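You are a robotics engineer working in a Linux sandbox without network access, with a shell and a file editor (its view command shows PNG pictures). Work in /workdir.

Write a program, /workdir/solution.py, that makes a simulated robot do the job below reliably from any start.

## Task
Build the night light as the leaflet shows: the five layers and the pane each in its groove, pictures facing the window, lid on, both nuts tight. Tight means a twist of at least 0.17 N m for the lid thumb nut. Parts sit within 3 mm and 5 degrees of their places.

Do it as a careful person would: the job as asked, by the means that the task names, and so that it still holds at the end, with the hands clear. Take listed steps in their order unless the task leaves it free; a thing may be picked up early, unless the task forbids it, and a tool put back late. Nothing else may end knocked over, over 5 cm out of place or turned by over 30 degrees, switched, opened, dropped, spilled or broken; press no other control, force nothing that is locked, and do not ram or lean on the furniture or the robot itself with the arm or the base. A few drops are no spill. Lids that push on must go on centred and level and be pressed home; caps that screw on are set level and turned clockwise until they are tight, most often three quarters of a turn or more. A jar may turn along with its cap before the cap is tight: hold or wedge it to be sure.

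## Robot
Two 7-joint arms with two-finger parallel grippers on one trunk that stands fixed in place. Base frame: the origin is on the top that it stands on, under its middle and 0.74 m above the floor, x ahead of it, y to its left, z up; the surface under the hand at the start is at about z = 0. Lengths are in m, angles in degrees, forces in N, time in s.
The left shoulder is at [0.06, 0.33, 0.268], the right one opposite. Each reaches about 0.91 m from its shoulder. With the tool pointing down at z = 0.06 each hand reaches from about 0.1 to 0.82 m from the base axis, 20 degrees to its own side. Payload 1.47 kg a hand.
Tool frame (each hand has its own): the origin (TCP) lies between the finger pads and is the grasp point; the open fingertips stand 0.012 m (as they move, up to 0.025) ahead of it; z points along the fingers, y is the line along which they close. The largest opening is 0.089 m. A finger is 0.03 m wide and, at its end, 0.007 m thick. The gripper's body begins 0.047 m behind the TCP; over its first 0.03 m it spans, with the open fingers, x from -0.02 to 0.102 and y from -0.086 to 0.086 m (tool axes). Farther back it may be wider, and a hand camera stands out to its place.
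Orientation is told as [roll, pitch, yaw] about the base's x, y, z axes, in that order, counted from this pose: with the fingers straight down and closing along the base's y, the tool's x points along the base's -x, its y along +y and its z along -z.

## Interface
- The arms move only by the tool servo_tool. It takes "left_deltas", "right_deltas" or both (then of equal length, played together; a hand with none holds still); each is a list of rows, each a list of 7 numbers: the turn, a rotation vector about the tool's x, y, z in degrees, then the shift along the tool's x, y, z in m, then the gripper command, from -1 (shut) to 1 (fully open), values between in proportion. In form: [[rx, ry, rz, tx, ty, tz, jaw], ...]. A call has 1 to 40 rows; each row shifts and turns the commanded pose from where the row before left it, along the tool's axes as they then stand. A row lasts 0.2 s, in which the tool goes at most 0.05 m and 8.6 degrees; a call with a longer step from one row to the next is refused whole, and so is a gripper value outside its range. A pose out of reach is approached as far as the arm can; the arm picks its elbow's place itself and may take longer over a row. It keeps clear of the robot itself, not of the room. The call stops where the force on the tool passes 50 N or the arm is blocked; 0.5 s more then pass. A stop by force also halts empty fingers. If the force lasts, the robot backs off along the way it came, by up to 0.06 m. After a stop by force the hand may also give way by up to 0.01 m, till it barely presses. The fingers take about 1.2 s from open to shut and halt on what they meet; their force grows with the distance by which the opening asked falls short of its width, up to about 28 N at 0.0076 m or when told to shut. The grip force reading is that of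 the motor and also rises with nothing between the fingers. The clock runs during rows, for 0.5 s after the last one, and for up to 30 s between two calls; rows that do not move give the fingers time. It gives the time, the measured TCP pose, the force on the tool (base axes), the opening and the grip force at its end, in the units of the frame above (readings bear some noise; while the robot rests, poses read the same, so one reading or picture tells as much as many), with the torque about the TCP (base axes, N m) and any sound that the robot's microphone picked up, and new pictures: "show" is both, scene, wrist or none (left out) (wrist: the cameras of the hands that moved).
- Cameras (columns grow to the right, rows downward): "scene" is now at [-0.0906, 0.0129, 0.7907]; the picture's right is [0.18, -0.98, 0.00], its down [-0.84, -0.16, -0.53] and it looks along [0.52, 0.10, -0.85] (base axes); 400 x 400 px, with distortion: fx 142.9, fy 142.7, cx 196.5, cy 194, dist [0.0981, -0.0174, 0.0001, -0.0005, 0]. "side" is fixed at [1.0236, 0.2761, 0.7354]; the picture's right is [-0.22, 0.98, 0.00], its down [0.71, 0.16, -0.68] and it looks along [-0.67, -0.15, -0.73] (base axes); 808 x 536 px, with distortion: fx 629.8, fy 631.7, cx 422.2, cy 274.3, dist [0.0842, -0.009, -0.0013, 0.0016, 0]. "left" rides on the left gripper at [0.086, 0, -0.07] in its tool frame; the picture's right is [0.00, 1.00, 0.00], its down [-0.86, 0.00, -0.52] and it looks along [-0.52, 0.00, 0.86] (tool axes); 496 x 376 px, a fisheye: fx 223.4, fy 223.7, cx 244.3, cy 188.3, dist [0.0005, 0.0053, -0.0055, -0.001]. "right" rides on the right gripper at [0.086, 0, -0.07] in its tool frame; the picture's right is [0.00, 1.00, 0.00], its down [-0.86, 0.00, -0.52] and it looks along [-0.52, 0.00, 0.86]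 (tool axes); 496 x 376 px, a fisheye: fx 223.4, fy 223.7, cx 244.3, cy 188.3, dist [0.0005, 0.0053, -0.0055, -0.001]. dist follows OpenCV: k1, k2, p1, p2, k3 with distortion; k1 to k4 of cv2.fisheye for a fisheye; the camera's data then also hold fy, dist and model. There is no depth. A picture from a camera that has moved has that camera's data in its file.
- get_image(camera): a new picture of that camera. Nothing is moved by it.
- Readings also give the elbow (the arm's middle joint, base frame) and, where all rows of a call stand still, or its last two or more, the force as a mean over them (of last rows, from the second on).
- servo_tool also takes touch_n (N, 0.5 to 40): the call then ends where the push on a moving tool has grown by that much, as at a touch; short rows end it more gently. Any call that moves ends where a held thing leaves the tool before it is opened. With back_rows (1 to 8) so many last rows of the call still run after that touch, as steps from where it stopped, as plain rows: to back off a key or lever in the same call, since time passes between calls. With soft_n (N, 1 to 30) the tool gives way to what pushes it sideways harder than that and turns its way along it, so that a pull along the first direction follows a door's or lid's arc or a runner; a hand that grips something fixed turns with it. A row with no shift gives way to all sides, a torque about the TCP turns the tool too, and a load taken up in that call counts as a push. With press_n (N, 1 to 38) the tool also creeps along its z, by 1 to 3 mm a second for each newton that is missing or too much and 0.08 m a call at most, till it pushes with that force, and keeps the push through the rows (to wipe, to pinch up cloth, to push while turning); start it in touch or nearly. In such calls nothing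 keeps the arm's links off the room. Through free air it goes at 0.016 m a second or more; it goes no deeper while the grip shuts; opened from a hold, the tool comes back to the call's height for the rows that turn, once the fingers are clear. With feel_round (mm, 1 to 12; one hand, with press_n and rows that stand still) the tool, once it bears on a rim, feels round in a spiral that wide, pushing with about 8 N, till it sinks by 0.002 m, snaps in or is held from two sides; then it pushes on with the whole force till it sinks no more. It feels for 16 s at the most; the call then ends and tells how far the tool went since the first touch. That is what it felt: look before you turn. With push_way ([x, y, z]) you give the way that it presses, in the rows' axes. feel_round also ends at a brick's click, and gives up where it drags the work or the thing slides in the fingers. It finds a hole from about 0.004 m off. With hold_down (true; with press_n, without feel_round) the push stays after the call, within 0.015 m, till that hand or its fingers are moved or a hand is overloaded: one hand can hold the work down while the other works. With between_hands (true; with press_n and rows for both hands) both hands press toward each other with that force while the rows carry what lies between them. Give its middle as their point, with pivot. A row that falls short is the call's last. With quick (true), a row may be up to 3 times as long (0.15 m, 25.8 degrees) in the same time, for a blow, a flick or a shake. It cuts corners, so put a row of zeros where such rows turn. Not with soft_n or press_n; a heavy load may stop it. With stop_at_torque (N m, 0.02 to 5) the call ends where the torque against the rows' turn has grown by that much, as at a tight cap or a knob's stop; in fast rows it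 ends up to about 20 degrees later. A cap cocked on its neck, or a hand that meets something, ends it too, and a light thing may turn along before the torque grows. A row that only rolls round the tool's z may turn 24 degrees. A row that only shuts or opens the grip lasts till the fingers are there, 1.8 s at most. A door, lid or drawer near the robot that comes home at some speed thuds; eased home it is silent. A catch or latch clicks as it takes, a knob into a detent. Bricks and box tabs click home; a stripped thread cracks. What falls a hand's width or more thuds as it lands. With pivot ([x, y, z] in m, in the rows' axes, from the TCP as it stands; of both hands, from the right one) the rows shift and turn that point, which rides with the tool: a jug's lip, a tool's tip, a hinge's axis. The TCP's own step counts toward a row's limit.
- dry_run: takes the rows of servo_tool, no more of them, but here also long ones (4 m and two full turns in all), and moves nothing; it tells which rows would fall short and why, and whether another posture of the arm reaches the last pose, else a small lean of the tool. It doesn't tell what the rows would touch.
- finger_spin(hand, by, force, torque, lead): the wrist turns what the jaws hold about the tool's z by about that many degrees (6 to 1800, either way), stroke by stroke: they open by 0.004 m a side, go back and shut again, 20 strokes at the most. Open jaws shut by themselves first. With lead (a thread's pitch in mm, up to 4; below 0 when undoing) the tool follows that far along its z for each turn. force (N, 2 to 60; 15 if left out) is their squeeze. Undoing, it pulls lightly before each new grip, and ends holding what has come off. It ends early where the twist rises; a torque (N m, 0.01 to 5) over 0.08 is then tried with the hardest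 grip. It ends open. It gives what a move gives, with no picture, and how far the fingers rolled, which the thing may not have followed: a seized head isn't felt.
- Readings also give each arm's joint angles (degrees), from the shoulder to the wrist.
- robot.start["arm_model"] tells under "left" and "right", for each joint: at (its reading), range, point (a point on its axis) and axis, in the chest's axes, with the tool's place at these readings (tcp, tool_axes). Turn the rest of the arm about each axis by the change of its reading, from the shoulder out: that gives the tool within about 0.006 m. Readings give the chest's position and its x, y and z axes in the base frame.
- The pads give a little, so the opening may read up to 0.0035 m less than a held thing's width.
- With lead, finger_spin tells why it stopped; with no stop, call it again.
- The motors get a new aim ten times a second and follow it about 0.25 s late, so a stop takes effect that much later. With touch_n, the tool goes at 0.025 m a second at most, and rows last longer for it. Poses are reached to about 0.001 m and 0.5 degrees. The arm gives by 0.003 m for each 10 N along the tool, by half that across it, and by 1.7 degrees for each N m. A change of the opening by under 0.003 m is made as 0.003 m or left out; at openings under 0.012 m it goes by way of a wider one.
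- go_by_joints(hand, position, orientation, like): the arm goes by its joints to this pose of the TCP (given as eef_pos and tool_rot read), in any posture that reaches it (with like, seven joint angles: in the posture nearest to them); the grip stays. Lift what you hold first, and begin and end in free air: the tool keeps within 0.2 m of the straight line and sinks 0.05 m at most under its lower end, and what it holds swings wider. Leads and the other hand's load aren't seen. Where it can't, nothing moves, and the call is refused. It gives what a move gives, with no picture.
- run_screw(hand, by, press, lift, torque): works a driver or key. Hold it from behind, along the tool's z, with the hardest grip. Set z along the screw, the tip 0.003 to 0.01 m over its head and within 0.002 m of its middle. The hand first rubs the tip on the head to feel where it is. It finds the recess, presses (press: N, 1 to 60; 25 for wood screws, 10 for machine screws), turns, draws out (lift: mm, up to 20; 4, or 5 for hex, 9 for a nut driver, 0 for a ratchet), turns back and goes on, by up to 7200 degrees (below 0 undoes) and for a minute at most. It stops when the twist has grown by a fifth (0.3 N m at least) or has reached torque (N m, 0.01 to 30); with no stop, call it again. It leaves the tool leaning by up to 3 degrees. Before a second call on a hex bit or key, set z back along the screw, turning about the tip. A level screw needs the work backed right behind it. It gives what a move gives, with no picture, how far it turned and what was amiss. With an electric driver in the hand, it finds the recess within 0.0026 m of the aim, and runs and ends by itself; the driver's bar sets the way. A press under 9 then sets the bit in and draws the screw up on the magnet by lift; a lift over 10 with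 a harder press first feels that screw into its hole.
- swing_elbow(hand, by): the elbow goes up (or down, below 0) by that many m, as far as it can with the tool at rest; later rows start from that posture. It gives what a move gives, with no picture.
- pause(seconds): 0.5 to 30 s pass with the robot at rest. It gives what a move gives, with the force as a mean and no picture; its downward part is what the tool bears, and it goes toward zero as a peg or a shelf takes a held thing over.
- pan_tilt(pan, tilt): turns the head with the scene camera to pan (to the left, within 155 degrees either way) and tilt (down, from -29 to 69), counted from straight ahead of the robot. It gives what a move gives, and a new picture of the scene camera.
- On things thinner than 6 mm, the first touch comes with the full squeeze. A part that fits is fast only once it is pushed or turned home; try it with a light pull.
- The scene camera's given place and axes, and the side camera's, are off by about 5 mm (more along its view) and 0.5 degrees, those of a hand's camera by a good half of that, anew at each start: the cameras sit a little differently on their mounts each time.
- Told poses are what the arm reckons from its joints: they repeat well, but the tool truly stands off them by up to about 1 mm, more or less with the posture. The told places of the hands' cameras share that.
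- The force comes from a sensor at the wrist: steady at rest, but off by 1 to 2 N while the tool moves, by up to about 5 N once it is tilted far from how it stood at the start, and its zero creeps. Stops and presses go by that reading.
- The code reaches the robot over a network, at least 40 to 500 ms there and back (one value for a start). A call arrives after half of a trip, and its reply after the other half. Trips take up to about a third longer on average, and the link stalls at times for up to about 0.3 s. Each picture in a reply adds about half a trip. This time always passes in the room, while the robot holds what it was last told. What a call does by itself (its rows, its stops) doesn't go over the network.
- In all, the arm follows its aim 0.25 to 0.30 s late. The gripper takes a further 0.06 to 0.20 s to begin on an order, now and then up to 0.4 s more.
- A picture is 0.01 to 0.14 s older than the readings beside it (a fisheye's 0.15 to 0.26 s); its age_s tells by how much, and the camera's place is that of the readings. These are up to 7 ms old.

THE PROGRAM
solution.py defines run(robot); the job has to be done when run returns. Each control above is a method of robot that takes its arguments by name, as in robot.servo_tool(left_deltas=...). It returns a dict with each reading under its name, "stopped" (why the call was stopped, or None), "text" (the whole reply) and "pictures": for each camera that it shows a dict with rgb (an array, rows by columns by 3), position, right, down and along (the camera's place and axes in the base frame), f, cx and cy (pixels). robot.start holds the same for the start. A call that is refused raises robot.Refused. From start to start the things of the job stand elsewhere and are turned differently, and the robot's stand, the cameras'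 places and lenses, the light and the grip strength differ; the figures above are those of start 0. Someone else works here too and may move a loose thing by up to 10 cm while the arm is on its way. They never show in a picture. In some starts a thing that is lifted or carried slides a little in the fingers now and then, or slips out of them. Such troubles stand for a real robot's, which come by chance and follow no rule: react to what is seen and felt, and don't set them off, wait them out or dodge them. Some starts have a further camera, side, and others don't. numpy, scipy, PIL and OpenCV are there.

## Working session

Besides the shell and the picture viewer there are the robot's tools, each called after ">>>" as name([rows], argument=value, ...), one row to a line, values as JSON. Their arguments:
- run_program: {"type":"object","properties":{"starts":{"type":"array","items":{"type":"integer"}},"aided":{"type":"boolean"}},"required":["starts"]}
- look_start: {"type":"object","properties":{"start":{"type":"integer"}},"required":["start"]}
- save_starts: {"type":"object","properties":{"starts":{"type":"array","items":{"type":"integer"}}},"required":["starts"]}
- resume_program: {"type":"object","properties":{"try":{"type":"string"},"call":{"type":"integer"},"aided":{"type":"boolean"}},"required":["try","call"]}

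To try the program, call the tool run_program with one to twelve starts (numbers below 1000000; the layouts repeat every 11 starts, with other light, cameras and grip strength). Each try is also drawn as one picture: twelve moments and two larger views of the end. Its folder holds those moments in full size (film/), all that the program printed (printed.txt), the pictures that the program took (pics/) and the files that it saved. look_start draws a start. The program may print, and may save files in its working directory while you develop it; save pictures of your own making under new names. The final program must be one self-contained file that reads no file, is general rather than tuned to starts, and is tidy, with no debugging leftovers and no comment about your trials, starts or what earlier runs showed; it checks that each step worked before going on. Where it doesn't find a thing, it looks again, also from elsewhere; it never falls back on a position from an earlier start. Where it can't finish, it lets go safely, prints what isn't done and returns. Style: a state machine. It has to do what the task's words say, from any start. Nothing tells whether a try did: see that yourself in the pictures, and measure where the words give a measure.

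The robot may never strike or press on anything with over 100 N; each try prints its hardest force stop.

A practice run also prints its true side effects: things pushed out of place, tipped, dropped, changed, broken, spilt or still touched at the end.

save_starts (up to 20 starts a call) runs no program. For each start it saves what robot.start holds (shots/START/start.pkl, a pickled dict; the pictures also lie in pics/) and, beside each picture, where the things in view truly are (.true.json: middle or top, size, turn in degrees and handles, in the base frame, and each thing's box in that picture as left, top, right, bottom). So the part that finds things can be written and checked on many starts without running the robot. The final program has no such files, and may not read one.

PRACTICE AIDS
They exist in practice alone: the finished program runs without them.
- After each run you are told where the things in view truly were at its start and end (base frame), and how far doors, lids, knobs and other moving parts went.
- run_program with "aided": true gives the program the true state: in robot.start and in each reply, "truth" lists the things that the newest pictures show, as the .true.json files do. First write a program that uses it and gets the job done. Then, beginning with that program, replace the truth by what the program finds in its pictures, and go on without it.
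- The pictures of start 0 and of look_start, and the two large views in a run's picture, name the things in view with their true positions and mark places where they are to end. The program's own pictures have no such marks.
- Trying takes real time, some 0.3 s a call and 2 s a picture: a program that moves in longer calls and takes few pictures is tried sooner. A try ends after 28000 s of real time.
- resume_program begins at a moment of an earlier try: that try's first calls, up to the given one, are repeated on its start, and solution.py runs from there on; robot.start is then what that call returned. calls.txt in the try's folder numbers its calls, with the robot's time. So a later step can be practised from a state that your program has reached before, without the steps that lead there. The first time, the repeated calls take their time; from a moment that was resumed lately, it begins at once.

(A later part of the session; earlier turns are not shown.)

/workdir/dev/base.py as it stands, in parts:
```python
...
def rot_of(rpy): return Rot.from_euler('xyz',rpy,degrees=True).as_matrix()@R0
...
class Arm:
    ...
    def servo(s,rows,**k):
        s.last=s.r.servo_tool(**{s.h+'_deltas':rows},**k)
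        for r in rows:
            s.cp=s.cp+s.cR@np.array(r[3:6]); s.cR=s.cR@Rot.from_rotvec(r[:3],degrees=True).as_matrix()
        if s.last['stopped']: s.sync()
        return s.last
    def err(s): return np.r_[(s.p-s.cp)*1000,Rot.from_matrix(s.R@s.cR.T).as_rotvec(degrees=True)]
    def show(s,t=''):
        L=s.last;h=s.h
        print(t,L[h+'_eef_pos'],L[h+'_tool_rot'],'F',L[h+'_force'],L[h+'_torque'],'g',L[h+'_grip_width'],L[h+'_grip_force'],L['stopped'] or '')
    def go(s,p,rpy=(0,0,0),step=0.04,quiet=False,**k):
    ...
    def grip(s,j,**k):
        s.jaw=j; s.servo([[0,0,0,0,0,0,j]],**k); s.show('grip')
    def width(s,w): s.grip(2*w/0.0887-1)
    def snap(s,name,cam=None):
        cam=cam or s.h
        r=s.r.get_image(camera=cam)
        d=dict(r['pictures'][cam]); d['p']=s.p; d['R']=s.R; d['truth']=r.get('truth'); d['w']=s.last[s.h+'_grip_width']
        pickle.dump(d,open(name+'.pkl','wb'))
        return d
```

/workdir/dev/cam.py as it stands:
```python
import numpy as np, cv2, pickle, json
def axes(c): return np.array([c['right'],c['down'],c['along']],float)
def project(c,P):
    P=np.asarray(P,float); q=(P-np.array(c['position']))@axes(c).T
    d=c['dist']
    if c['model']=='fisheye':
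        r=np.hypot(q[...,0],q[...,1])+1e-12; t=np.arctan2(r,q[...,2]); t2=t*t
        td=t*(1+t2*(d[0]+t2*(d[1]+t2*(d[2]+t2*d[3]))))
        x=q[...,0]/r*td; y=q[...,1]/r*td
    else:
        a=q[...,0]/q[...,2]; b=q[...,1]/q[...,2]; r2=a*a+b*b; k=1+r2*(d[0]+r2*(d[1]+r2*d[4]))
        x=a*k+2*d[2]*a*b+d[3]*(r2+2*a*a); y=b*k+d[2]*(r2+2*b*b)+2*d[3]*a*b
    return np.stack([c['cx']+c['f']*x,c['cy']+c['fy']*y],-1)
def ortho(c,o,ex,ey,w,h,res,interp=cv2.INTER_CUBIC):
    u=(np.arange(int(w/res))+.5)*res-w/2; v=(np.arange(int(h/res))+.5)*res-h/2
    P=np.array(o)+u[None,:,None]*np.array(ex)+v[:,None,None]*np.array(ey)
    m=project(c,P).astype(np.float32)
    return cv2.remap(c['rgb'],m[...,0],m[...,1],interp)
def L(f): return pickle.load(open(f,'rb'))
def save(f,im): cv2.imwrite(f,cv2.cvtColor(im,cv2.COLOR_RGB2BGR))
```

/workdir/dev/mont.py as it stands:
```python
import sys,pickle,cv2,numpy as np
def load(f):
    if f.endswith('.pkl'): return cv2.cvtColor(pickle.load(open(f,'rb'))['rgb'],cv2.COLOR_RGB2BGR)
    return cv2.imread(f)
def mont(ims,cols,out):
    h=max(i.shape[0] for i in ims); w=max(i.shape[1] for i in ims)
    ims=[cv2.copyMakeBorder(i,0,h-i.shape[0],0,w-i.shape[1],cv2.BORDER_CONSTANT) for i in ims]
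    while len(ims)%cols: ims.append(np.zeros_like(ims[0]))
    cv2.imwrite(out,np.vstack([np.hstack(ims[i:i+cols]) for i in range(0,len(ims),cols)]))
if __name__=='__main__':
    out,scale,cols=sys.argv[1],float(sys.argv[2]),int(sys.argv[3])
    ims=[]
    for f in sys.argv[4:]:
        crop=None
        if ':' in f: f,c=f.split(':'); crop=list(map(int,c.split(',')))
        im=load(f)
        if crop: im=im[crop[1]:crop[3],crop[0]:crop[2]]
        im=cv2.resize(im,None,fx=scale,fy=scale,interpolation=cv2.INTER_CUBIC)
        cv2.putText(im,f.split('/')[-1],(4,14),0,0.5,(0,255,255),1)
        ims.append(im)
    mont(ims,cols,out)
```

View /workdir/v1.png

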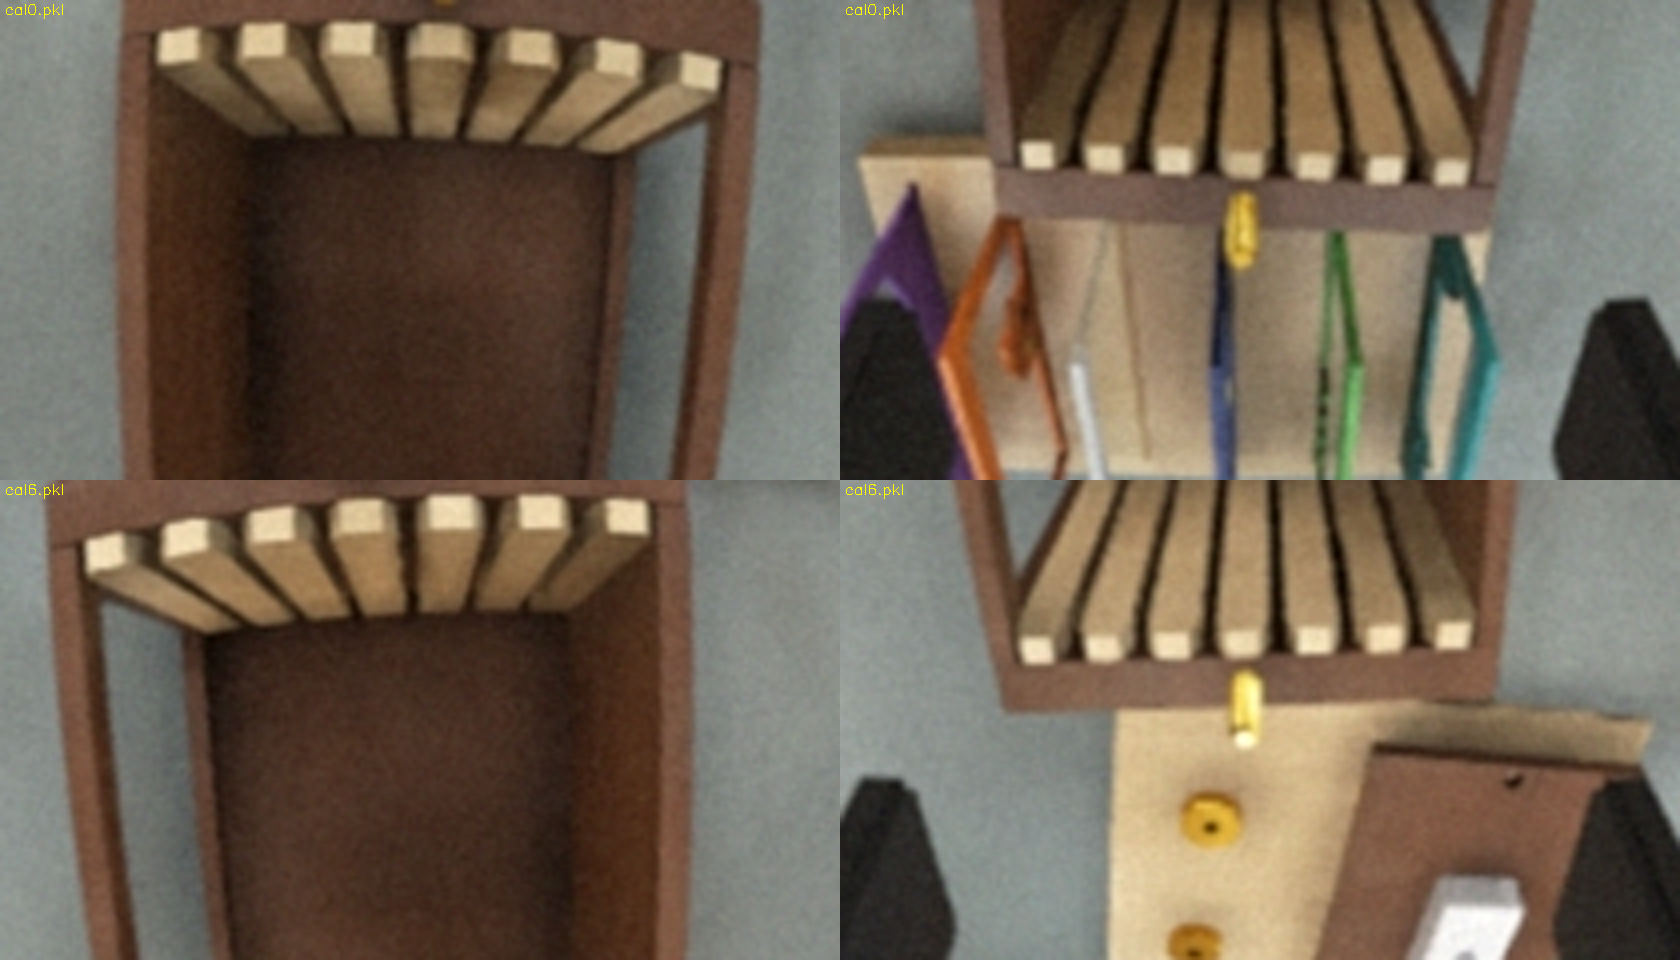

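```bash
cd /workdir; cat > dev/ba.py <<'E'
import sys; sys.path.insert(0,'dev')
from cam import *
from base import *
from scipy.optimize import least_squares
from scipy.ndimage import map_coordinates, gaussian_filter1d
np.set_printoptions(precision=3,suppress=True,linewidth=200)
def cam_of(v,m,fromtool=False):
    c=dict(v)
    A=axes(v); pos=np.array(v['position'])
    if fromtool:
        A=np.array([[0,1,0],[-.8555,0,-.5178],[-.5178,0,.8555]])@v['R'].T; pos=v['p']+v['R']@[0.087,-0.0002,-0.0698]
    u,_,w=np.linalg.svd(A); A=u@w
    c['position']=pos+v['R']@m[:3]/1000
    A=A@(v['R']@Rot.from_rotvec(m[3:6],degrees=True).as_matrix().T@v['R'].T)
    c['right'],c['down'],c['along']=A
    return c
def model(g):
    H,xi,xo,hw,pitch=np.array(g[:5])/1000
    P=[];N=[];K=[]  # point, direction toward brighter, class
    for s in (-1,1):
        for y in np.linspace(-.05,.05,12): P.append([s*.088,y,H]);N.append([s,0,0]);K.append(0)
        for x in np.linspace(-.08,.08,20): P.append([x,s*.056,H]);N.append([0,s,0]);K.append(0)
        for k in range(-3,4):
            y=k*pitch
            for e in (-.0012,.0012):
                P.append([s*xo,y+e,H]);N.append([-s,0,0]);K.append(1)
                P.append([s*xi,y+e,H]);N.append([s,0,0]);K.append(2)
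            for t in (-1,1):
                if abs(k)==3 and t*k>0: continue
                P.append([s*(xi+xo)/2,y+t*hw,H]);N.append([0,-t,0]);K.append(3)
    return np.array(P),np.array(N,float),np.array(K)
def world(P,pose):
    return P@Rot.from_euler('z',pose[2],degrees=True).as_matrix().T+[pose[0]/1000,pose[1]/1000,0]
def search(c,F,P,N,r):
    T=np.cross(N,[0,0,1]); u=project(c,P); t=project(c,P+T*1e-4)-u; t/=np.linalg.norm(t,axis=1)[:,None]
    n=np.stack([-t[:,1],t[:,0]],1); n*=np.sign(((project(c,P+N*1e-4)-u)*n).sum(1))[:,None]
    s=np.arange(-r-1,r+1.01,.25)
    pr=0
    for k in (-1,0,1):
        q=u[:,None]+s[None,:,None]*n[:,None]+k*t[:,None]; pr=pr+map_coordinates(F,[q[...,1],q[...,0]],order=3,mode='constant')/3
    g=gaussian_filter1d(pr,2,axis=1,order=1,mode='nearest')*4
    j=np.argmax(g[:,4:-4],1)+4; i=np.arange(len(u))
    a,b,cc=g[i,j-1],g[i,j],g[i,j+1]
    ok=(b>=a)&(b>=cc)&(b>4)&(u[:,1]>4)
    d=s[j]+.25*np.clip(.5*(a-cc)/(a-2*b+cc-1e-9),-1,1)
    return u+d[:,None]*n,n,ok
def run(V,x0,fromtool=False,pp=0.):
    x=x0.copy()
    for r in (4,3,2,1.5):
        obs=[]
        P,N,K=model(x[9:14])
        for v in V:
            c=cam_of(v,x[3:9],fromtool); F=v['rgb'][...,1].astype(float)
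            obs.append(search(c,F,world(P,x[:3]),world(N,[0,0,x[2]]),r))
        def res(x,split=False):
            P,N,K=model(x[9:14]); W=world(P,x[:3]); out=[]
            for v,(q,n,ok) in zip(V,obs):
                c=cam_of(v,x[3:9],fromtool); c['cx']=v['cx']+x[18]; c['cy']=v['cy']+x[19]; c['f']=v['f']*(1+x[20]/100); c['fy']=v['fy']*(1+x[20]/100)
                out.append((((project(c,W)-q)*n).sum(1)+x[14:18][K])[ok])
            return out if split else np.concatenate(out+[x[14:18]*1,x[18:21]*(0.01 if pp else 100),x[3:6]*.01])
        x=least_squares(res,x,loss='soft_l1',f_scale=.3).x
    print('case',x[:3],'mount',x[3:9],'geom',x[9:14],'bias',x[14:18],'intr',x[18:]); print([round(float(np.median(abs(r))*1.48),2) for r in res(x,True)])
    # per view free pose
    for v,(q,n,ok) in zip(V,obs):
        P,N,K=model(x[9:14]); c=cam_of(v,x[3:9],fromtool);c['cx']=v['cx']+x[18]; c['cy']=v['cy']+x[19]; c['f']=v['f']*(1+x[20]/100); c['fy']=v['fy']*(1+x[20]/100)
        f=lambda d:(((project(c,world(P,x[:3]+d[:3])+[0,0,d[3]/1000])-q)*n).sum(1)+x[14:18][K])[ok]
        r=least_squares(f,np.zeros(4),loss='soft_l1',f_scale=.3); print('  ',r.x,round(np.median(abs(r.fun))*1.48,2),ok.sum())
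    return x
if __name__=='__main__':
    V=[L('runs/005_start0/cal%d.pkl'%i) for i in range(11)]
    x0=np.array([457,146,-3,0,0,0,0,0,0,108,68.5,74.5,3.7,15,0,0,0,0,0,0,0.])
    x=run(V,x0); run(V,x,True); run(V,x,False,1)
E
python3 dev/ba.py
```

```text
case [457.992 145.815  -2.655] mount [ 0.417  1.537 -2.832  0.13   0.057  0.038] geom [110.563  68.324  74.439   3.127  15.124] bias [-0.087 -0.013 -0.385 -0.98 ] intr [ 0.  0. -0.]
[0.3, 0.31, 0.28, 0.29, 0.21, 0.27, 0.52, 0.32, 0.33, 0.4, 0.37]
   [ 0.029  0.14  -0.113 -0.286] 0.21 125
   [ 0.077  0.1   -0.059 -0.546] 0.21 139
   [ 0.008  0.137 -0.038  0.165] 0.25 126
   [-0.176  0.142 -0.057  0.035] 0.17 132
   [ 0.051 -0.098 -0.009  0.015] 0.18 130
   [ 0.    -0.004  0.019 -0.25 ] 0.18 131
   [-0.116  0.211  0.369 -0.41 ] 0.22 125
   [ 0.005  0.109 -0.008 -0.446] 0.25 116
   [-0.018 -0.215 -0.028  0.456] 0.15 128
   [-0.117 -0.215  0.026  0.656] 0.25 138
   [ 0.049 -0.223 -0.057  0.538] 0.21 119
case [457.542 145.809  -2.616] mount [ 0.763  1.182 -3.537  0.069  0.053 -0.028] geom [111.403  68.431  74.415   2.991  15.116] bias [-0.131  0.023 -0.554 -1.13 ] intr [-0.  0. -0.]
[0.22, 0.32, 0.3, 0.42, 0.22, 0.2, 0.52, 0.24, 0.25, 0.37, 0.32]
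   [-0.014 -0.067 -0.056 -0.15 ] 0.18 125
   [ 0.144 -0.199  0.002 -0.332] 0.24 140
   [ 0.128  0.126  0.002 -0.074] 0.26 126
   [-0.273  0.17  -0.061 -0.091] 0.15 132
   [-0.075  0.097 -0.058 -0.059] 0.19 131
   [ 0.069  0.008  0.003 -0.177] 0.18 131
   [ 0.06   0.295  0.343 -0.188] 0.2 122
   [ 0.007 -0.022 -0.072 -0.211] 0.23 116
   [0.1   0.004 0.009 0.257] 0.15 128
   [-0.108 -0.16   0.01   0.599] 0.23 137
   [-0.062 -0.185 -0.021  0.461] 0.2 120
case [458.015 145.772  -2.686] mount [-0.445  1.798 -1.353  0.117 -0.089  0.041] geom [110.59   67.816  73.902   2.926  15.135] bias [-0.052 -0.531  0.122 -1.094] intr [ 0.332  0.449 -0.807]
[0.34, 0.22, 0.3, 0.25, 0.16, 0.29, 0.5, 0.3, 0.26, 0.4, 0.33]
   [ 0.068  0.181 -0.07  -0.368] 0.2 115
   [-0.049  0.069 -0.039 -0.399] 0.21 130
   [ 0.028  0.139 -0.06   0.067] 0.26 125
   [-0.152  0.01  -0.009  0.109] 0.13 116
   [-0.002 -0.097 -0.031  0.017] 0.21 119
   [-0.086  0.073 -0.02  -0.312] 0.17 118
   [-0.168  0.259  0.321 -0.462] 0.23 103
   [-0.007 -0.038 -0.039 -0.335] 0.23 116
   [ 0.042 -0.161 -0.026  0.317] 0.14 118
   [-0.073 -0.205  0.033  0.616] 0.25 138
   [ 0.089 -0.156 -0.027  0.462] 0.19 113
```

```bash
cd /workdir; cat >> dev/base.py <<'E'
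    def hold(s,n=2): return s.servo([[0,0,0,0,0,0,s.jaw]]*n)
    def settle(s,p,rpy,tol=0.4,atol=0.2):
        p=np.array(p,float); R=rot_of(rpy)
        for i in range(8):
            rows=s.rows(p,R)
            if i: rows=[[0.5,0.5,0.5,0,0,-0.002,s.jaw],[-0.5,-0.5,-0.5,0,0,0.002,s.jaw]]+rows
            s.servo(rows+[[0,0,0,0,0,0,s.jaw]]*2)
            e=s.err()
            s.cp=s.cp+0.6*e[:3]/1000; s.cR=Rot.from_rotvec(0.6*e[3:],degrees=True).as_matrix()@s.cR
            if max(abs(e[:2]))<tol and max(abs(e[3:]))<atol: break
        s.show('settled %d %s'%(i,np.round(e,2)))
E
cat > dev/e5.py <<'E'
def run(robot):
    a=Arm(robot)
    C=np.array([0.4576,0.1458]); cy=-2.65; ey=np.array([-np.sin(np.radians(cy)),np.cos(np.radians(cy))])
    a.go([0.42,0.146,0.26],(0,0,90)); a.go([0.42,0.146,0.24],(0,0,180)); a.hold(); a.snap('case0')
    a.go([0.62,0.115,0.24],(0,0,180)); a.hold(); a.snap('rack0')
    for k,y in enumerate([0.134,0.02,0.21,0.058,0.172,0.096]):
        a.jaw=2*0.02/0.0887-1
        a.go([0.65,y,0.2],(0,0,180)); a.hold(); a.snap('rack%d_a'%k); print(a.last['left_joint angles'])
        a.settle([0.67,y,0.14],(0,0,180)); a.snap('rack%d_b'%k)
        a.go([0.67,y,0.103+0.025-0.010],(0,0,180),touch_n=5)
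        a.grip(-1)
        a.go([0.67,y,0.14],(0,0,180),step=0.01)
        a.go([0.67,y,0.26],(0,0,180)); a.hold(); a.snap('held%d'%k); print(a.last['left_joint angles'])
        g=C+ey*(k-2.5)*0.0151
        a.go([*g,0.26],(0,0,180+cy))
        a.settle([*g,0.108+0.114+0.008],(0,0,180+cy)); a.snap('hover%d'%k); a.snap('hover%d_side'%k,'side')
        a.go([*g,0.19],(0,0,180+cy),step=0.005,touch_n=3)
        if a.last['stopped']: print(a.last['text']); break
        a.go([*g,0.11],(0,0,180+cy),step=0.005,touch_n=4); a.snap('down%d'%k)
        a.width(0.008)
        a.go([*a.cp[:2],0.16],(0,0,180+cy),step=0.01)
        a.go([*(C-[0.04,0]),0.22],(0,0,180+cy)); a.hold(); a.snap('after%d'%k)
E
cat dev/base.py dev/e5.py > solution.py
```

```text
(no output)
```

>>> run_program(starts=[0])

```text
start 0: the program ran to its end; ended at 143 s after 115 calls; force stops 0; side effects: light cottage is still touched; picture: runs/006_start0/film.png
truly, at the start (base frame, m): night light case middle [0.457, 0.146, 0.066], turned 177.0 degrees; sky layer middle [0.67, 0.134, 0.054], turned -180.0 degrees; mountain layer middle [0.67, 0.02, 0.054], turned -180.0 degrees; forest layer middle [0.67, 0.21, 0.054], turned -180.0 degrees; cottage layer middle [0.67, 0.058, 0.054], turned -180.0 degrees; meadow layer middle [0.67, 0.172, 0.054], turned -180.0 degrees; night light pane middle [0.67, 0.096, 0.054], turned -180.0 degrees; lamp lid middle [0.184, 0.079, 0.03], turned 168.0 degrees; lid thumb nut middle [0.246, 0.178, 0.013], turned 78.0 degrees; lid thumb nut middle [0.168, 0.195, 0.013], turned 78.0 degrees; night light leaflet middle [0.458, -0.155, 0.133], turned 172.0 degrees; lamp lid board middle [0.193, 0.123, 0.008], turned 168.0 degrees
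truly, at the end (base frame, m): night light case middle [0.457, 0.146, 0.066], turned 177.0 degrees; sky layer middle [0.455, 0.108, 0.062], turned 177.0 degrees; mountain layer middle [0.457, 0.124, 0.062], turned 177.0 degrees; forest layer middle [0.457, 0.139, 0.062], turned 178.0 degrees; cottage layer middle [0.458, 0.154, 0.158], turned 177.0 degrees; meadow layer middle [0.67, 0.172, 0.054], turned -180.0 degrees; night light pane middle [0.67, 0.096, 0.054], turned -180.0 degrees; lamp lid middle [0.184, 0.079, 0.03], turned 168.0 degrees; lid thumb nut middle [0.246, 0.178, 0.013], turned 78.0 degrees; lid thumb nut middle [0.168, 0.195, 0.013], turned 78.0 degrees; layer rack middle [0.67, 0.115, 0.008], turned -180.0 degrees; night light leaflet middle [0.458, -0.155, 0.133], turned 172.0 degrees; lamp lid board middle [0.193, 0.123, 0.008], turned 168.0 degrees
77.4] -> [0.4169, 0.1464, 0.2191] [0.1, 0.2, 177.2] F [0.2, 0.0, -0.3] [0.01, 0.03, 0.01] g 0.0079 0.0 
go [0.65  0.058 0.2  ] [  0   0 180] -> [0.65, 0.0584, 0.2] [0.0, 0.1, 180.0] F [0.1, 0.7, -0.2] [-0.1, 0.01, 0.0] g 0.02 0.0 
[24.4, 37.9, 0.5, 68.2, -0.4, 73.6, 24.8]
settled 5 [ 0.18 -0.12 -0.3   0.2   0.1  -0.  ] [0.6702, 0.0579, 0.1397] [-0.2, -0.1, -180.0] F [0.0, 0.2, -0.3] [-0.03, 0.0, 0.01] g 0.02 0.0 
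go [0.67  0.058 0.118] [  0   0 180] -> [0.6701, 0.0579, 0.1175] [-0.2, -0.1, -180.0] F [0.0, 0.5, -0.3] [-0.07, 0.01, 0.01] g 0.02 0.0 
grip [0.6698, 0.0579, 0.1182] [-0.2, -0.1, -180.0] F [0.5, 0.8, 0.4] [-0.13, -0.05, 0.0] g 0.0029 24.8 
go [0.67  0.058 0.14 ] [  0   0 180] -> [0.6696, 0.0583, 0.1393] [-0.2, -0.1, -180.0] F [0.1, 0.8, -0.8] [-0.12, 0.02, 0.0] g 0.0029 25.0 
go [0.67  0.058 0.26 ] [  0   0 180] -> [0.6689, 0.058, 0.2589] [-0.2, -0.2, -180.0] F [0.1, 0.4, -0.8] [-0.05, 0.02, 0.0] g 0.0029 25.6 
[23.9, 46.6, 0.5, 43.7, -0.5, 89.8, 24.2]
go [0.4579 0.1533 0.26  ] [  0.    0.  177.4] -> [0.4581, 0.1526, 0.2598] [0.2, 0.0, 177.3] F [0.0, 0.8, -0.5] [-0.12, 0.0, 0.0] g 0.0029 25.1 
settled 4 [ 0.03 -0.16  0.1  -0.   -0.   -0.05] [0.458, 0.1532, 0.2301] [0.0, 0.0, 177.3] F [0.5, 0.7, -0.1] [-0.1, 0.08, 0.0] g 0.0029 24.8 
go [0.4579 0.1533 0.19  ] [  0.    0.  177.4] -> [0.4582, 0.1532, 0.2292] [0.0, -0.1, 177.3] F [0.3, 0.9, -0.1] [-0.12, 0.11, 0.0] g 0.0029 24.8 stopped in row 2 (left hand): the force on the tool changed by as much as was asked; the commanded pose now lies on the row's line, as far along as the tool got
time_s: 142.7
left_eef_pos: [0.4582, 0.1532, 0.2292]
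left_tool_rot: [0.0, -0.1, 177.3]
left_force: [0.3, 0.9, -0.1]
left_torque: [-0.12, 0.11, 0.0]
left_grip_width: 0.0029
left_grip_force: 24.8
left_joint angles: [22.4, -6.3, 1.5, 123.7, 0.2, 62.7, 21.1]
left_elbow: [0.0779, 0.3209, 0.5652]
right_eef_pos: [0.5108, -0.0793, 0.3833]
right_tool_rot: [0.0, 0.0, 0.0]
right_force: [0.1, 0.0, 0.3]
right_torque: [0.01, 0.02, 0.0]
right_grip_width: 0.0887
right_grip_force: 0.1
right_joint angles: [-1.9, 10.9, 35.9, 80.3, -6.3, 90.9, -146.5]
right_elbow: [0.1579, -0.302, 0.548]
left joints allow a turn about the tool's z of: [200.0, -150.0]
chest position: [0.0, 0.0002, 0.2679]
chest axes: [[1.0, 0.0, 0.0], [0.0, 1.0, 0.0], [0.0, 0.0, 1.0]]
head pan, tilt: [10.6, 58.2]
stopped in row 2 (left hand): the force on the tool changed by as much as was asked; the commanded pose now lies on the row's line, as far along as the tool got
```

```bash
cd /workdir; R=runs/006_start0; grep -n -A4 "settled.*0.2[23][0-9]*\] " $R/printed.txt | cut -c1-200 | head -20;  python3 dev/mont.py v1.png 1.2 3 $R/rack0.pkl $R/rack0_b.pkl $R/hover0.pkl $R/down0.pkl $R/after2.pkl $R/hover3.pkl
```

```text
13:settled 2 [-0.17  0.19 -0.   -0.1   0.   -0.15] [0.4557, 0.1083, 0.23] [0.1, 0.0, 177.2] F [0.1, 0.3, -0.7] [-0.06, 0.01, 0.0] g 0.0029 25.0 
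14-go [0.4559 0.1081 0.19  ] [  0.    0.  177.4] -> [0.4555, 0.1083, 0.1907] [0.0, 0.0, 177.7] F [0.3, 0.4, -0.4] [-0.06, 0.04, 0.01] g 0.0029 24.8 
15-go [0.4559 0.1081 0.11  ] [  0.    0.  177.4] -> [0.4561, 0.1081, 0.1286] [0.0, 0.0, 177.6] F [-0.2, 0.4, 0.8] [0.0, 0.03, 0.0] g 0.0029 25.0 stopped in row 15 (left hand): the force on the tool ch
16-grip [0.4562, 0.1081, 0.1289] [0.1, 0.0, 177.6] F [0.4, 0.6, 1.0] [-0.06, 0.03, 0.0] g 0.0079 0.1 
17-go [0.4561 0.1081 0.16  ] [  0.    0.  177.4] -> [0.4555, 0.1084, 0.1607] [0.1, 0.0, 177.1] F [0.1, 0.3, -0.5] [-0.04, 0.01, 0.0] g 0.0079 0.1 
--
28:settled 3 [ 0.03  0.01 -1.1  -0.2   0.01  0.15] [0.4566, 0.1232, 0.2289] [0.2, 0.0, 177.5] F [0.4, 0.4, -0.4] [-0.05, 0.07, 0.01] g 0.0029 25.5 
29-go [0.4566 0.1232 0.19  ] [  0.    0.  177.4] -> [0.4566, 0.1232, 0.1903] [0.1, 0.0, 177.5] F [0.3, 0.4, -0.3] [-0.05, 0.05, 0.01] g 0.0029 24.3 
30-go [0.4566 0.1232 0.11  ] [  0.    0.  177.4] -> [0.4566, 0.1228, 0.1276] [0.2, 0.0, 177.5] F [0.2, 0.5, 0.2] [-0.08, 0.01, 0.01] g 0.0029 25.6 stopped in row 15 (left hand): the force on the tool 
31-grip [0.4566, 0.1231, 0.1279] [0.2, 0.0, 177.5] F [0.1, 0.6, 0.9] [-0.11, 0.01, 0.0] g 0.0079 0.0 
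32-go [0.4566 0.1228 0.16  ] [  0.    0.  177.4] -> [0.4562, 0.1236, 0.16] [-0.2, 0.0, 177.0] F [0.4, 0.5, -0.2] [-0.08, 0.06, 0.0] g 0.0079 0.1 
--
43:settled 5 [ 0.33  0.03  0.4   0.    0.1  -0.15] [0.4576, 0.1383, 0.2304] [0.0, -0.1, 177.2] F [0.1, 0.3, -0.8] [-0.05, 0.02, 0.0] g 0.0029 25.1 
44-go [0.4573 0.1383 0.19  ] [  0.    0.  177.4] -> [0.457, 0.138, 0.1892] [0.0, -0.1, 177.7] F [0.2, 0.1, -0.5] [-0.01, 0.04, 0.01] g 0.0029 25.2 
45-go [0.4573 0.1383 0.11  ] [  0.    0.  177.4] -> [0.4572, 0.1379, 0.1278] [0.0, -0.1, 177.6] F [-0.2, 0.9, 0.2] [-0.1, 0.07, -0.02] g 0.0029 24.9 stopped in row 15 (left hand): the force on the too
46-grip [0.4572, 0.138, 0.1281] [0.1, 0.0, 177.7] F [0.4, 0.5, 0.5] [-0.1, 0.03, 0.01] g 0.0079 0.0 
47-go [0.4572 0.1379 0.16  ] [  0.    0.  177.4] -> [0.4572, 0.1387, 0.1594] [0.1, 0.1, 177.2] F [0.1, 0.7, -0.3] [-0.11, 0.01, 0.0] g 0.0079 0.1 
--
58:settled 4 [ 0.03 -0.16  0.1  -0.   -0.   -0.05] [0.458, 0.1532, 0.2301] [0.0, 0.0, 177.3] F [0.5, 0.7, -0.1] [-0.1, 0.08, 0.0] g 0.0029 24.8 
59-go [0.4579 0.1533 0.19  ] [  0.    0.  177.4] -> [0.4582, 0.1532, 0.2292] [0.0, -0.1, 177.3] F [0.3, 0.9, -0.1] [-0.12, 0.11, 0.0] g 0.0029 24.8 stopped in row 2 (left hand): the force on the tool 
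```

View /workdir/v1.png

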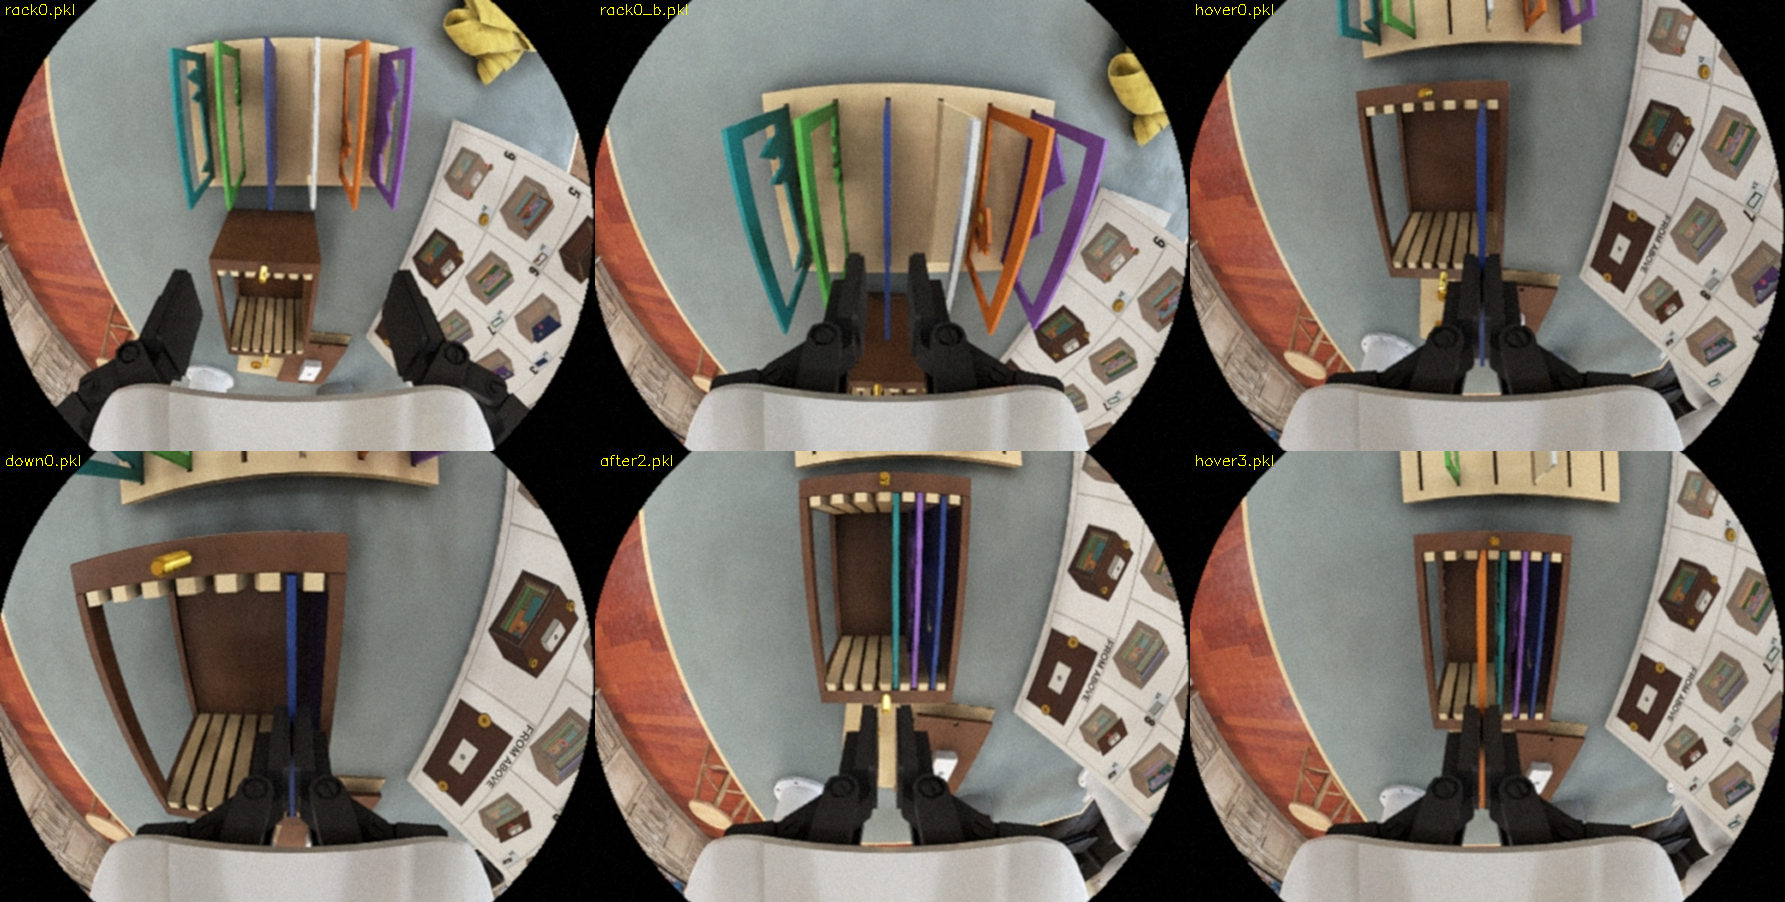

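```bash
cd /workdir; R=runs/006_start0; C=:215,60,275,320; python3 dev/mont.py v1.png 3.6 8 $R/held0.pkl$C $R/hover0.pkl$C $R/held1.pkl$C $R/hover1.pkl$C $R/held2.pkl$C $R/hover2.pkl$C $R/held3.pkl$C $R/hover3.pkl$C; C=:330,60,530,380;  python3 dev/mont.py v2.png 2 4 $R/hover2_side.pkl$C $R/hover3_side.pkl$C; tail -12 $R/calls.txt; ls $R/film
```

```text
104 129.2 s servo_tool
105 130.2 s servo_tool
106 130.3 s get_image
107 132.9 s servo_tool
108 134.2 s servo_tool
109 136.6 s servo_tool
110 138.2 s servo_tool
111 139.8 s servo_tool
112 141.5 s servo_tool
113 141.5 s get_image
114 141.6 s get_image
115 142.7 s servo_tool
00_0s.png
01_11s.png
02_23s.png
03_37s.png
04_48s.png
05_59s.png
06_75s.png
07_87s.png
08_98s.png
09_113s.png
10_128s.png
11_143s.png
```

View /workdir/v1.png

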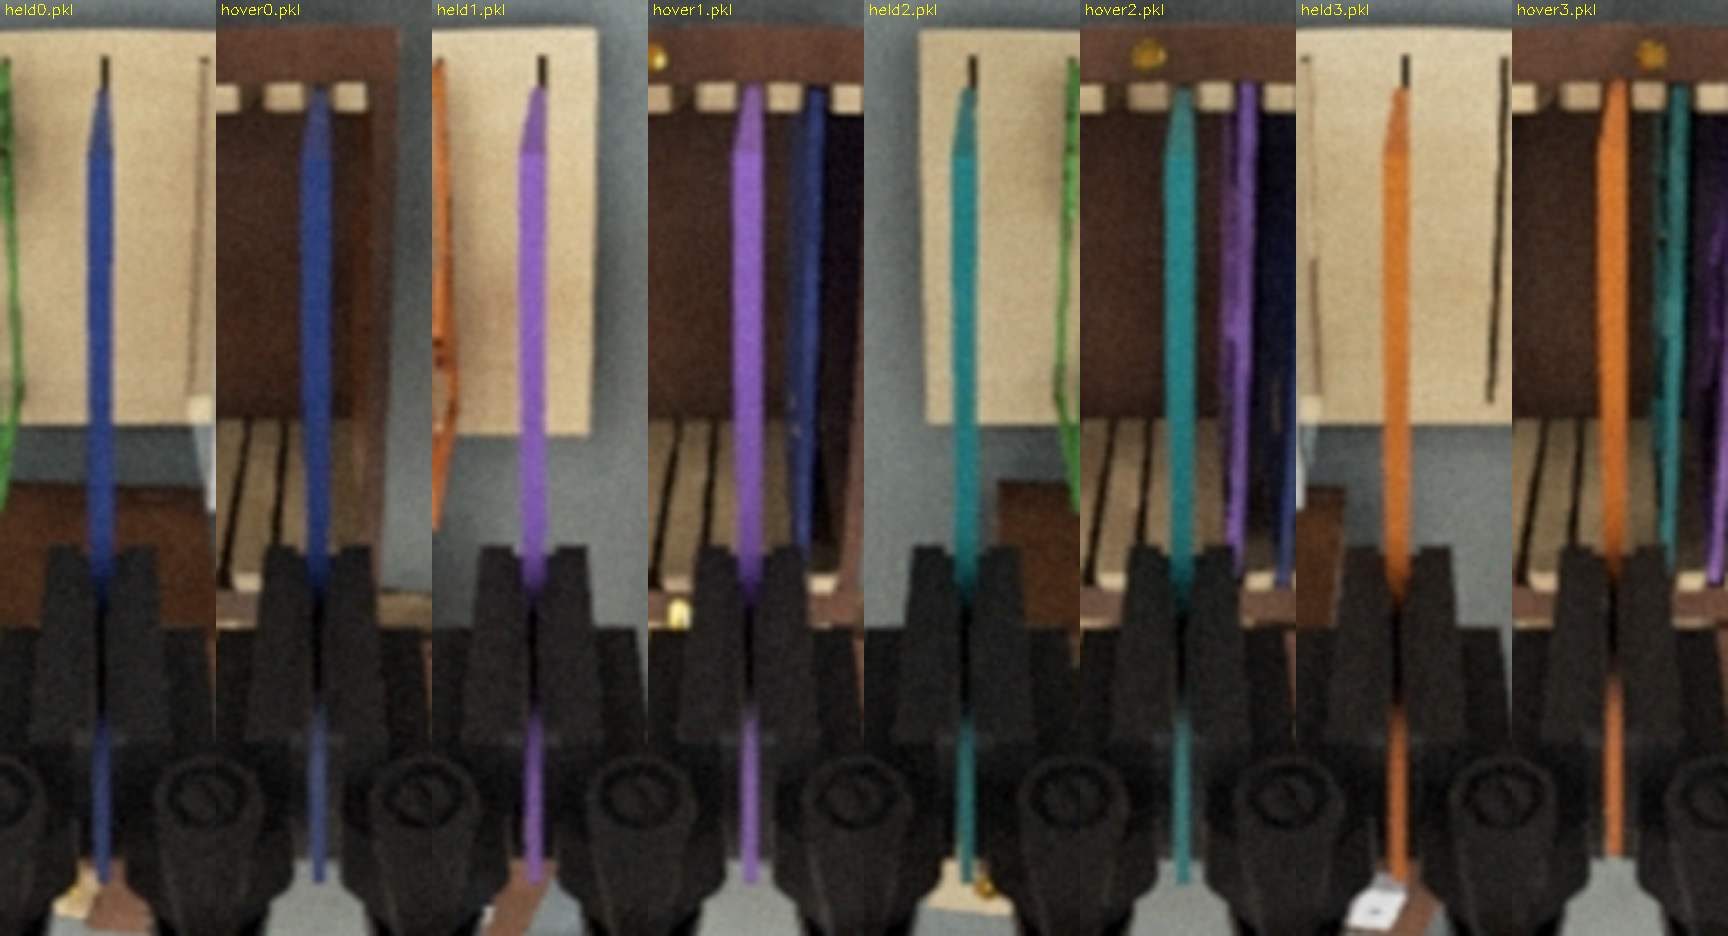

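```bash
cd /workdir; cat > dev/e6.py <<'E'
def run(robot):
    a=Arm(robot)
    C=np.array([0.4576,0.1458]); cy=-2.65; ey=np.array([-np.sin(np.radians(cy)),np.cos(np.radians(cy))])
    a.go([0.42,0.146,0.26],(0,0,90)); a.go([0.42,0.146,0.24],(0,0,180))
    for k,y in enumerate([0.134,0.02,0.21,0.058,0.172,0.096]):
        a.jaw=2*0.02/0.0887-1
        a.go([0.65,y,0.2],(0,0,180),quiet=True)
        a.settle([0.67,y,0.14],(0,0,180))
        if k==5: a.snap('rack%d_b'%k)
        a.go([0.67,y,0.103+0.025-0.024],(0,0,180),touch_n=5,quiet=True)
        a.grip(-1)
        a.go([0.67,y,0.14],(0,0,180),step=0.01,quiet=True)
        a.go([0.67,y,0.26],(0,0,180),quiet=True)
        g=C+ey*(k-2.5)*0.0151
        a.go([*g,0.26],(0,0,180+cy),quiet=True)
        a.settle([*g,0.23],(0,0,180+cy)); a.snap('hover%d'%k)
        a.go([*g,0.10],(0,0,180+cy),step=0.005,touch_n=5); a.snap('down%d'%k)
        if a.p[2]>0.15: return
        a.width(0.008)
        a.go([*a.cp[:2],0.16],(0,0,180+cy),step=0.01,quiet=True)
        a.go([*(C-[0.04,0]),0.22],(0,0,180+cy),quiet=True)
    a.hold(); a.snap('full')
    a.jaw=2*0.06/0.0887-1
    a.go([0.3,0.1,0.22],(0,0,180)); a.go([0.16,0.085,0.15],(0,0,168)); a.hold(); a.snap('lid_a'); print(a.last['left_joint angles'])
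    a.settle([0.184,0.079,0.08],(0,0,168)); a.snap('lid_b')
    a.go([0.184,0.079,0.05],(0,0,168),touch_n=5); print(a.last['left_joint angles'])
    a.grip(-1); a.snap('lid_c')
    a.go([0.184,0.079,0.07],(0,0,168),step=0.005)
    a.go([0.184,0.079,0.2],(0,0,168)); a.hold(); a.snap('lid_d')
    a.go([*C,0.2],(0,0,180+cy)); a.hold(); a.snap('lid_e')
    a.settle([*C,0.175],(0,0,180+cy)); a.snap('lid_f')
E
cat dev/base.py dev/e6.py > solution.py
```

```text
(no output)
```

>>> run_program(starts=[0])

```text
start 0: the program ran to its end; ended at 128 s after 77 calls; force stops 0; side effects: light cottage is still touched; picture: runs/007_start0/film.png
truly, at the start (base frame, m): night light case middle [0.457, 0.146, 0.066], turned 177.0 degrees; sky layer middle [0.67, 0.134, 0.054], turned -180.0 degrees; mountain layer middle [0.67, 0.02, 0.054], turned -180.0 degrees; forest layer middle [0.67, 0.21, 0.054], turned -180.0 degrees; cottage layer middle [0.67, 0.058, 0.054], turned -180.0 degrees; meadow layer middle [0.67, 0.172, 0.054], turned -180.0 degrees; night light pane middle [0.67, 0.096, 0.054], turned -180.0 degrees; lamp lid middle [0.184, 0.079, 0.03], turned 168.0 degrees; lid thumb nut middle [0.246, 0.178, 0.013], turned 78.0 degrees; lid thumb nut middle [0.168, 0.195, 0.013], turned 78.0 degrees; night light leaflet middle [0.458, -0.155, 0.133], turned 172.0 degrees; lamp lid board middle [0.193, 0.123, 0.008], turned 168.0 degrees
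truly, at the end (base frame, m): night light case middle [0.457, 0.146, 0.066], turned 177.0 degrees; sky layer middle [0.455, 0.108, 0.062], turned 177.0 degrees; mountain layer middle [0.457, 0.124, 0.062], turned 177.0 degrees; forest layer middle [0.457, 0.138, 0.062], turned 177.0 degrees; cottage layer middle [0.458, 0.154, 0.159], turned 177.0 degrees; meadow layer middle [0.67, 0.172, 0.054], turned -180.0 degrees; night light pane middle [0.67, 0.096, 0.054], turned -180.0 degrees; lamp lid middle [0.184, 0.079, 0.03], turned 168.0 degrees; lid thumb nut middle [0.246, 0.178, 0.013], turned 78.0 degrees; lid thumb nut middle [0.168, 0.195, 0.013], turned 78.0 degrees; layer rack middle [0.67, 0.115, 0.008], turned -180.0 degrees; night light leaflet middle [0.458, -0.155, 0.133], turned 172.0 degrees; lamp lid board middle [0.193, 0.123, 0.008], turned 168.0 degrees
e on the tool changed by as much as was asked; the commanded pose now lies on the row's line, as far along as the tool got
grip [0.4559, 0.1079, 0.1289] [0.0, -0.2, 177.3] F [-0.2, 0.4, 0.7] [0.02, -0.05, 0.0] g 0.0076 0.1 
settled 5 [-0.02 -0.22  0.4   0.    0.1  -0.1 ] [0.67, 0.0198, 0.1404] [0.0, -0.1, 179.9] F [0.2, 0.1, 0.1] [-0.01, 0.04, 0.0] g 0.02 0.1 
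grip [0.6703, 0.0198, 0.1044] [0.0, -0.1, 179.9] F [-0.1, 0.5, 0.1] [-0.07, 0.01, 0.01] g 0.0029 24.8 
settled 3 [-0.27 -0.19 -0.9  -0.1   0.   -0.15] [0.4563, 0.123, 0.2291] [0.1, 0.0, 177.2] F [0.2, 0.6, -0.1] [-0.08, 0.03, 0.0] g 0.0029 25.0 
go [0.4566 0.1232 0.1   ] [  0.    0.  177.4] -> [0.457, 0.1227, 0.1275] [0.1, 0.0, 177.2] F [0.0, 0.5, 0.9] [-0.08, 0.01, 0.01] g 0.0029 24.0 stopped in row 23 (left hand): the force on the tool changed by as much as was asked; the commanded pose now lies on the row's line, as far along as the tool got
grip [0.4571, 0.1228, 0.1278] [0.1, 0.0, 177.2] F [0.2, 0.6, 1.1] [-0.12, 0.02, 0.01] g 0.0079 0.1 
settled 4 [ 0.38  0.38 -0.4  -0.2   0.1   0.  ] [0.6704, 0.2104, 0.1396] [0.2, -0.1, -180.0] F [0.1, 0.4, 0.1] [-0.06, 0.02, 0.0] g 0.02 0.0 
grip [0.67, 0.2098, 0.1044] [-0.3, -0.2, 180.0] F [-0.1, 0.5, 0.0] [-0.09, -0.01, 0.0] g 0.0029 24.6 
settled 3 [ 0.03 -0.17  0.1   0.01  0.2  -0.05] [0.4573, 0.1381, 0.2301] [0.0, -0.2, 177.3] F [0.1, 0.2, -0.4] [-0.02, 0.02, 0.01] g 0.0029 24.6 
go [0.4573 0.1383 0.1   ] [  0.    0.  177.4] -> [0.4571, 0.1377, 0.1276] [0.2, 0.0, 177.3] F [0.6, 0.5, -0.2] [-0.09, 0.05, 0.01] g 0.0029 24.5 stopped in row 24 (left hand): the force on the tool changed by as much as was asked; the commanded pose now lies on the row's line, as far along as the tool got
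grip [0.4571, 0.1379, 0.1279] [0.2, 0.0, 177.3] F [0.4, 0.8, 0.7] [-0.14, 0.07, 0.01] g 0.0079 0.1 
settled 0 [ 0.   0.1 -1.1  0.1  0.1 -0. ] [0.67, 0.0581, 0.1389] [-0.1, -0.1, 180.0] F [0.0, 0.6, -0.1] [-0.08, 0.0, 0.0] g 0.02 0.0 
grip [0.6699, 0.0582, 0.1039] [-0.1, -0.1, 180.0] F [0.5, -0.2, -0.3] [-0.03, 0.08, 0.02] g 0.0029 24.5 
settled 2 [-0.27 -0.06  0.2   0.    0.    0.15] [0.4577, 0.1533, 0.2302] [0.0, 0.0, 177.5] F [0.1, 0.7, -0.8] [-0.1, 0.02, 0.0] g 0.0029 24.7 
go [0.4579 0.1533 0.1   ] [  0.    0.  177.4] -> [0.4582, 0.1535, 0.2093] [0.0, 0.0, 177.5] F [-0.5, 0.6, 1.0] [-0.14, 0.03, -0.02] g 0.0029 24.7 stopped in row 7 (left hand): the force on the tool changed by as much as was asked; the commanded pose now lies on the row's line, as far along as the tool got
```

```bash
cd /workdir; R=runs/007_start0; grep -v "^settled\|^grip" $R/printed.txt | cut -c1-170; python3 dev/mont.py v1.png 1.2 3 $R/hover5.pkl $R/full.pkl $R/lid_a.pkl $R/lid_c.pkl $R/lid_e.pkl $R/lid_f.pkl; tail -1 $R/calls.txt
```

```text
go [0.42  0.146 0.26 ] [ 0  0 90] -> [0.4205, 0.145, 0.2602] [0.1, 0.2, 90.1] F [-0.2, 0.2, -0.4] [-0.03, -0.03, 0.0] g 0.0887 0.1 
go [0.42  0.146 0.24 ] [  0   0 180] -> [0.4202, 0.1451, 0.2399] [0.0, -0.1, 179.9] F [-0.2, 0.1, 0.0] [-0.02, -0.03, 0.0] g 0.0887 0.1 
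go [0.4559 0.1081 0.1   ] [  0.    0.  177.4] -> [0.4558, 0.1078, 0.1286] [0.0, -0.3, 177.3] F [-1.0, 0.7, 1.0] [0.03, -0.01, 0.0] g 0.0029 24.8 stopped in row 23 (left h
go [0.4566 0.1232 0.1   ] [  0.    0.  177.4] -> [0.457, 0.1227, 0.1275] [0.1, 0.0, 177.2] F [0.0, 0.5, 0.9] [-0.08, 0.01, 0.01] g 0.0029 24.0 stopped in row 23 (left han
go [0.4573 0.1383 0.1   ] [  0.    0.  177.4] -> [0.4571, 0.1377, 0.1276] [0.2, 0.0, 177.3] F [0.6, 0.5, -0.2] [-0.09, 0.05, 0.01] g 0.0029 24.5 stopped in row 24 (left h
go [0.4579 0.1533 0.1   ] [  0.    0.  177.4] -> [0.4582, 0.1535, 0.2093] [0.0, 0.0, 177.5] F [-0.5, 0.6, 1.0] [-0.14, 0.03, -0.02] g 0.0029 24.7 stopped in row 7 (left h
77 127.5 s get_imageTraceback (most recent call last):
  File "/workdir/dev/mont.py", line 16, in <module>
    im=load(f)
  File "/workdir/dev/mont.py", line 3, in load
    if f.endswith('.pkl'): return cv2.cvtColor(pickle.load(open(f,'rb'))['rgb'],cv2.COLOR_RGB2BGR)
                                                           ~~~~^^^^^^^^
FileNotFoundError: [Errno 2] No such file or directory: 'runs/007_start0/hover5.pkl'
```

```bash
cd /workdir; R=runs/007_start0; C=:170,30,320,130; python3 dev/mont.py v1.png 5.5 2 $R/hover3.pkl$C $R/down3.pkl$C $R/down2.pkl:170,60,320,160 runs/006_start0/after2.pkl:170,0,320,100 $R/down3.pkl:170,180,320,280 $R/down1.pkl:170,200,320,300
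```

```text
(no output)
```

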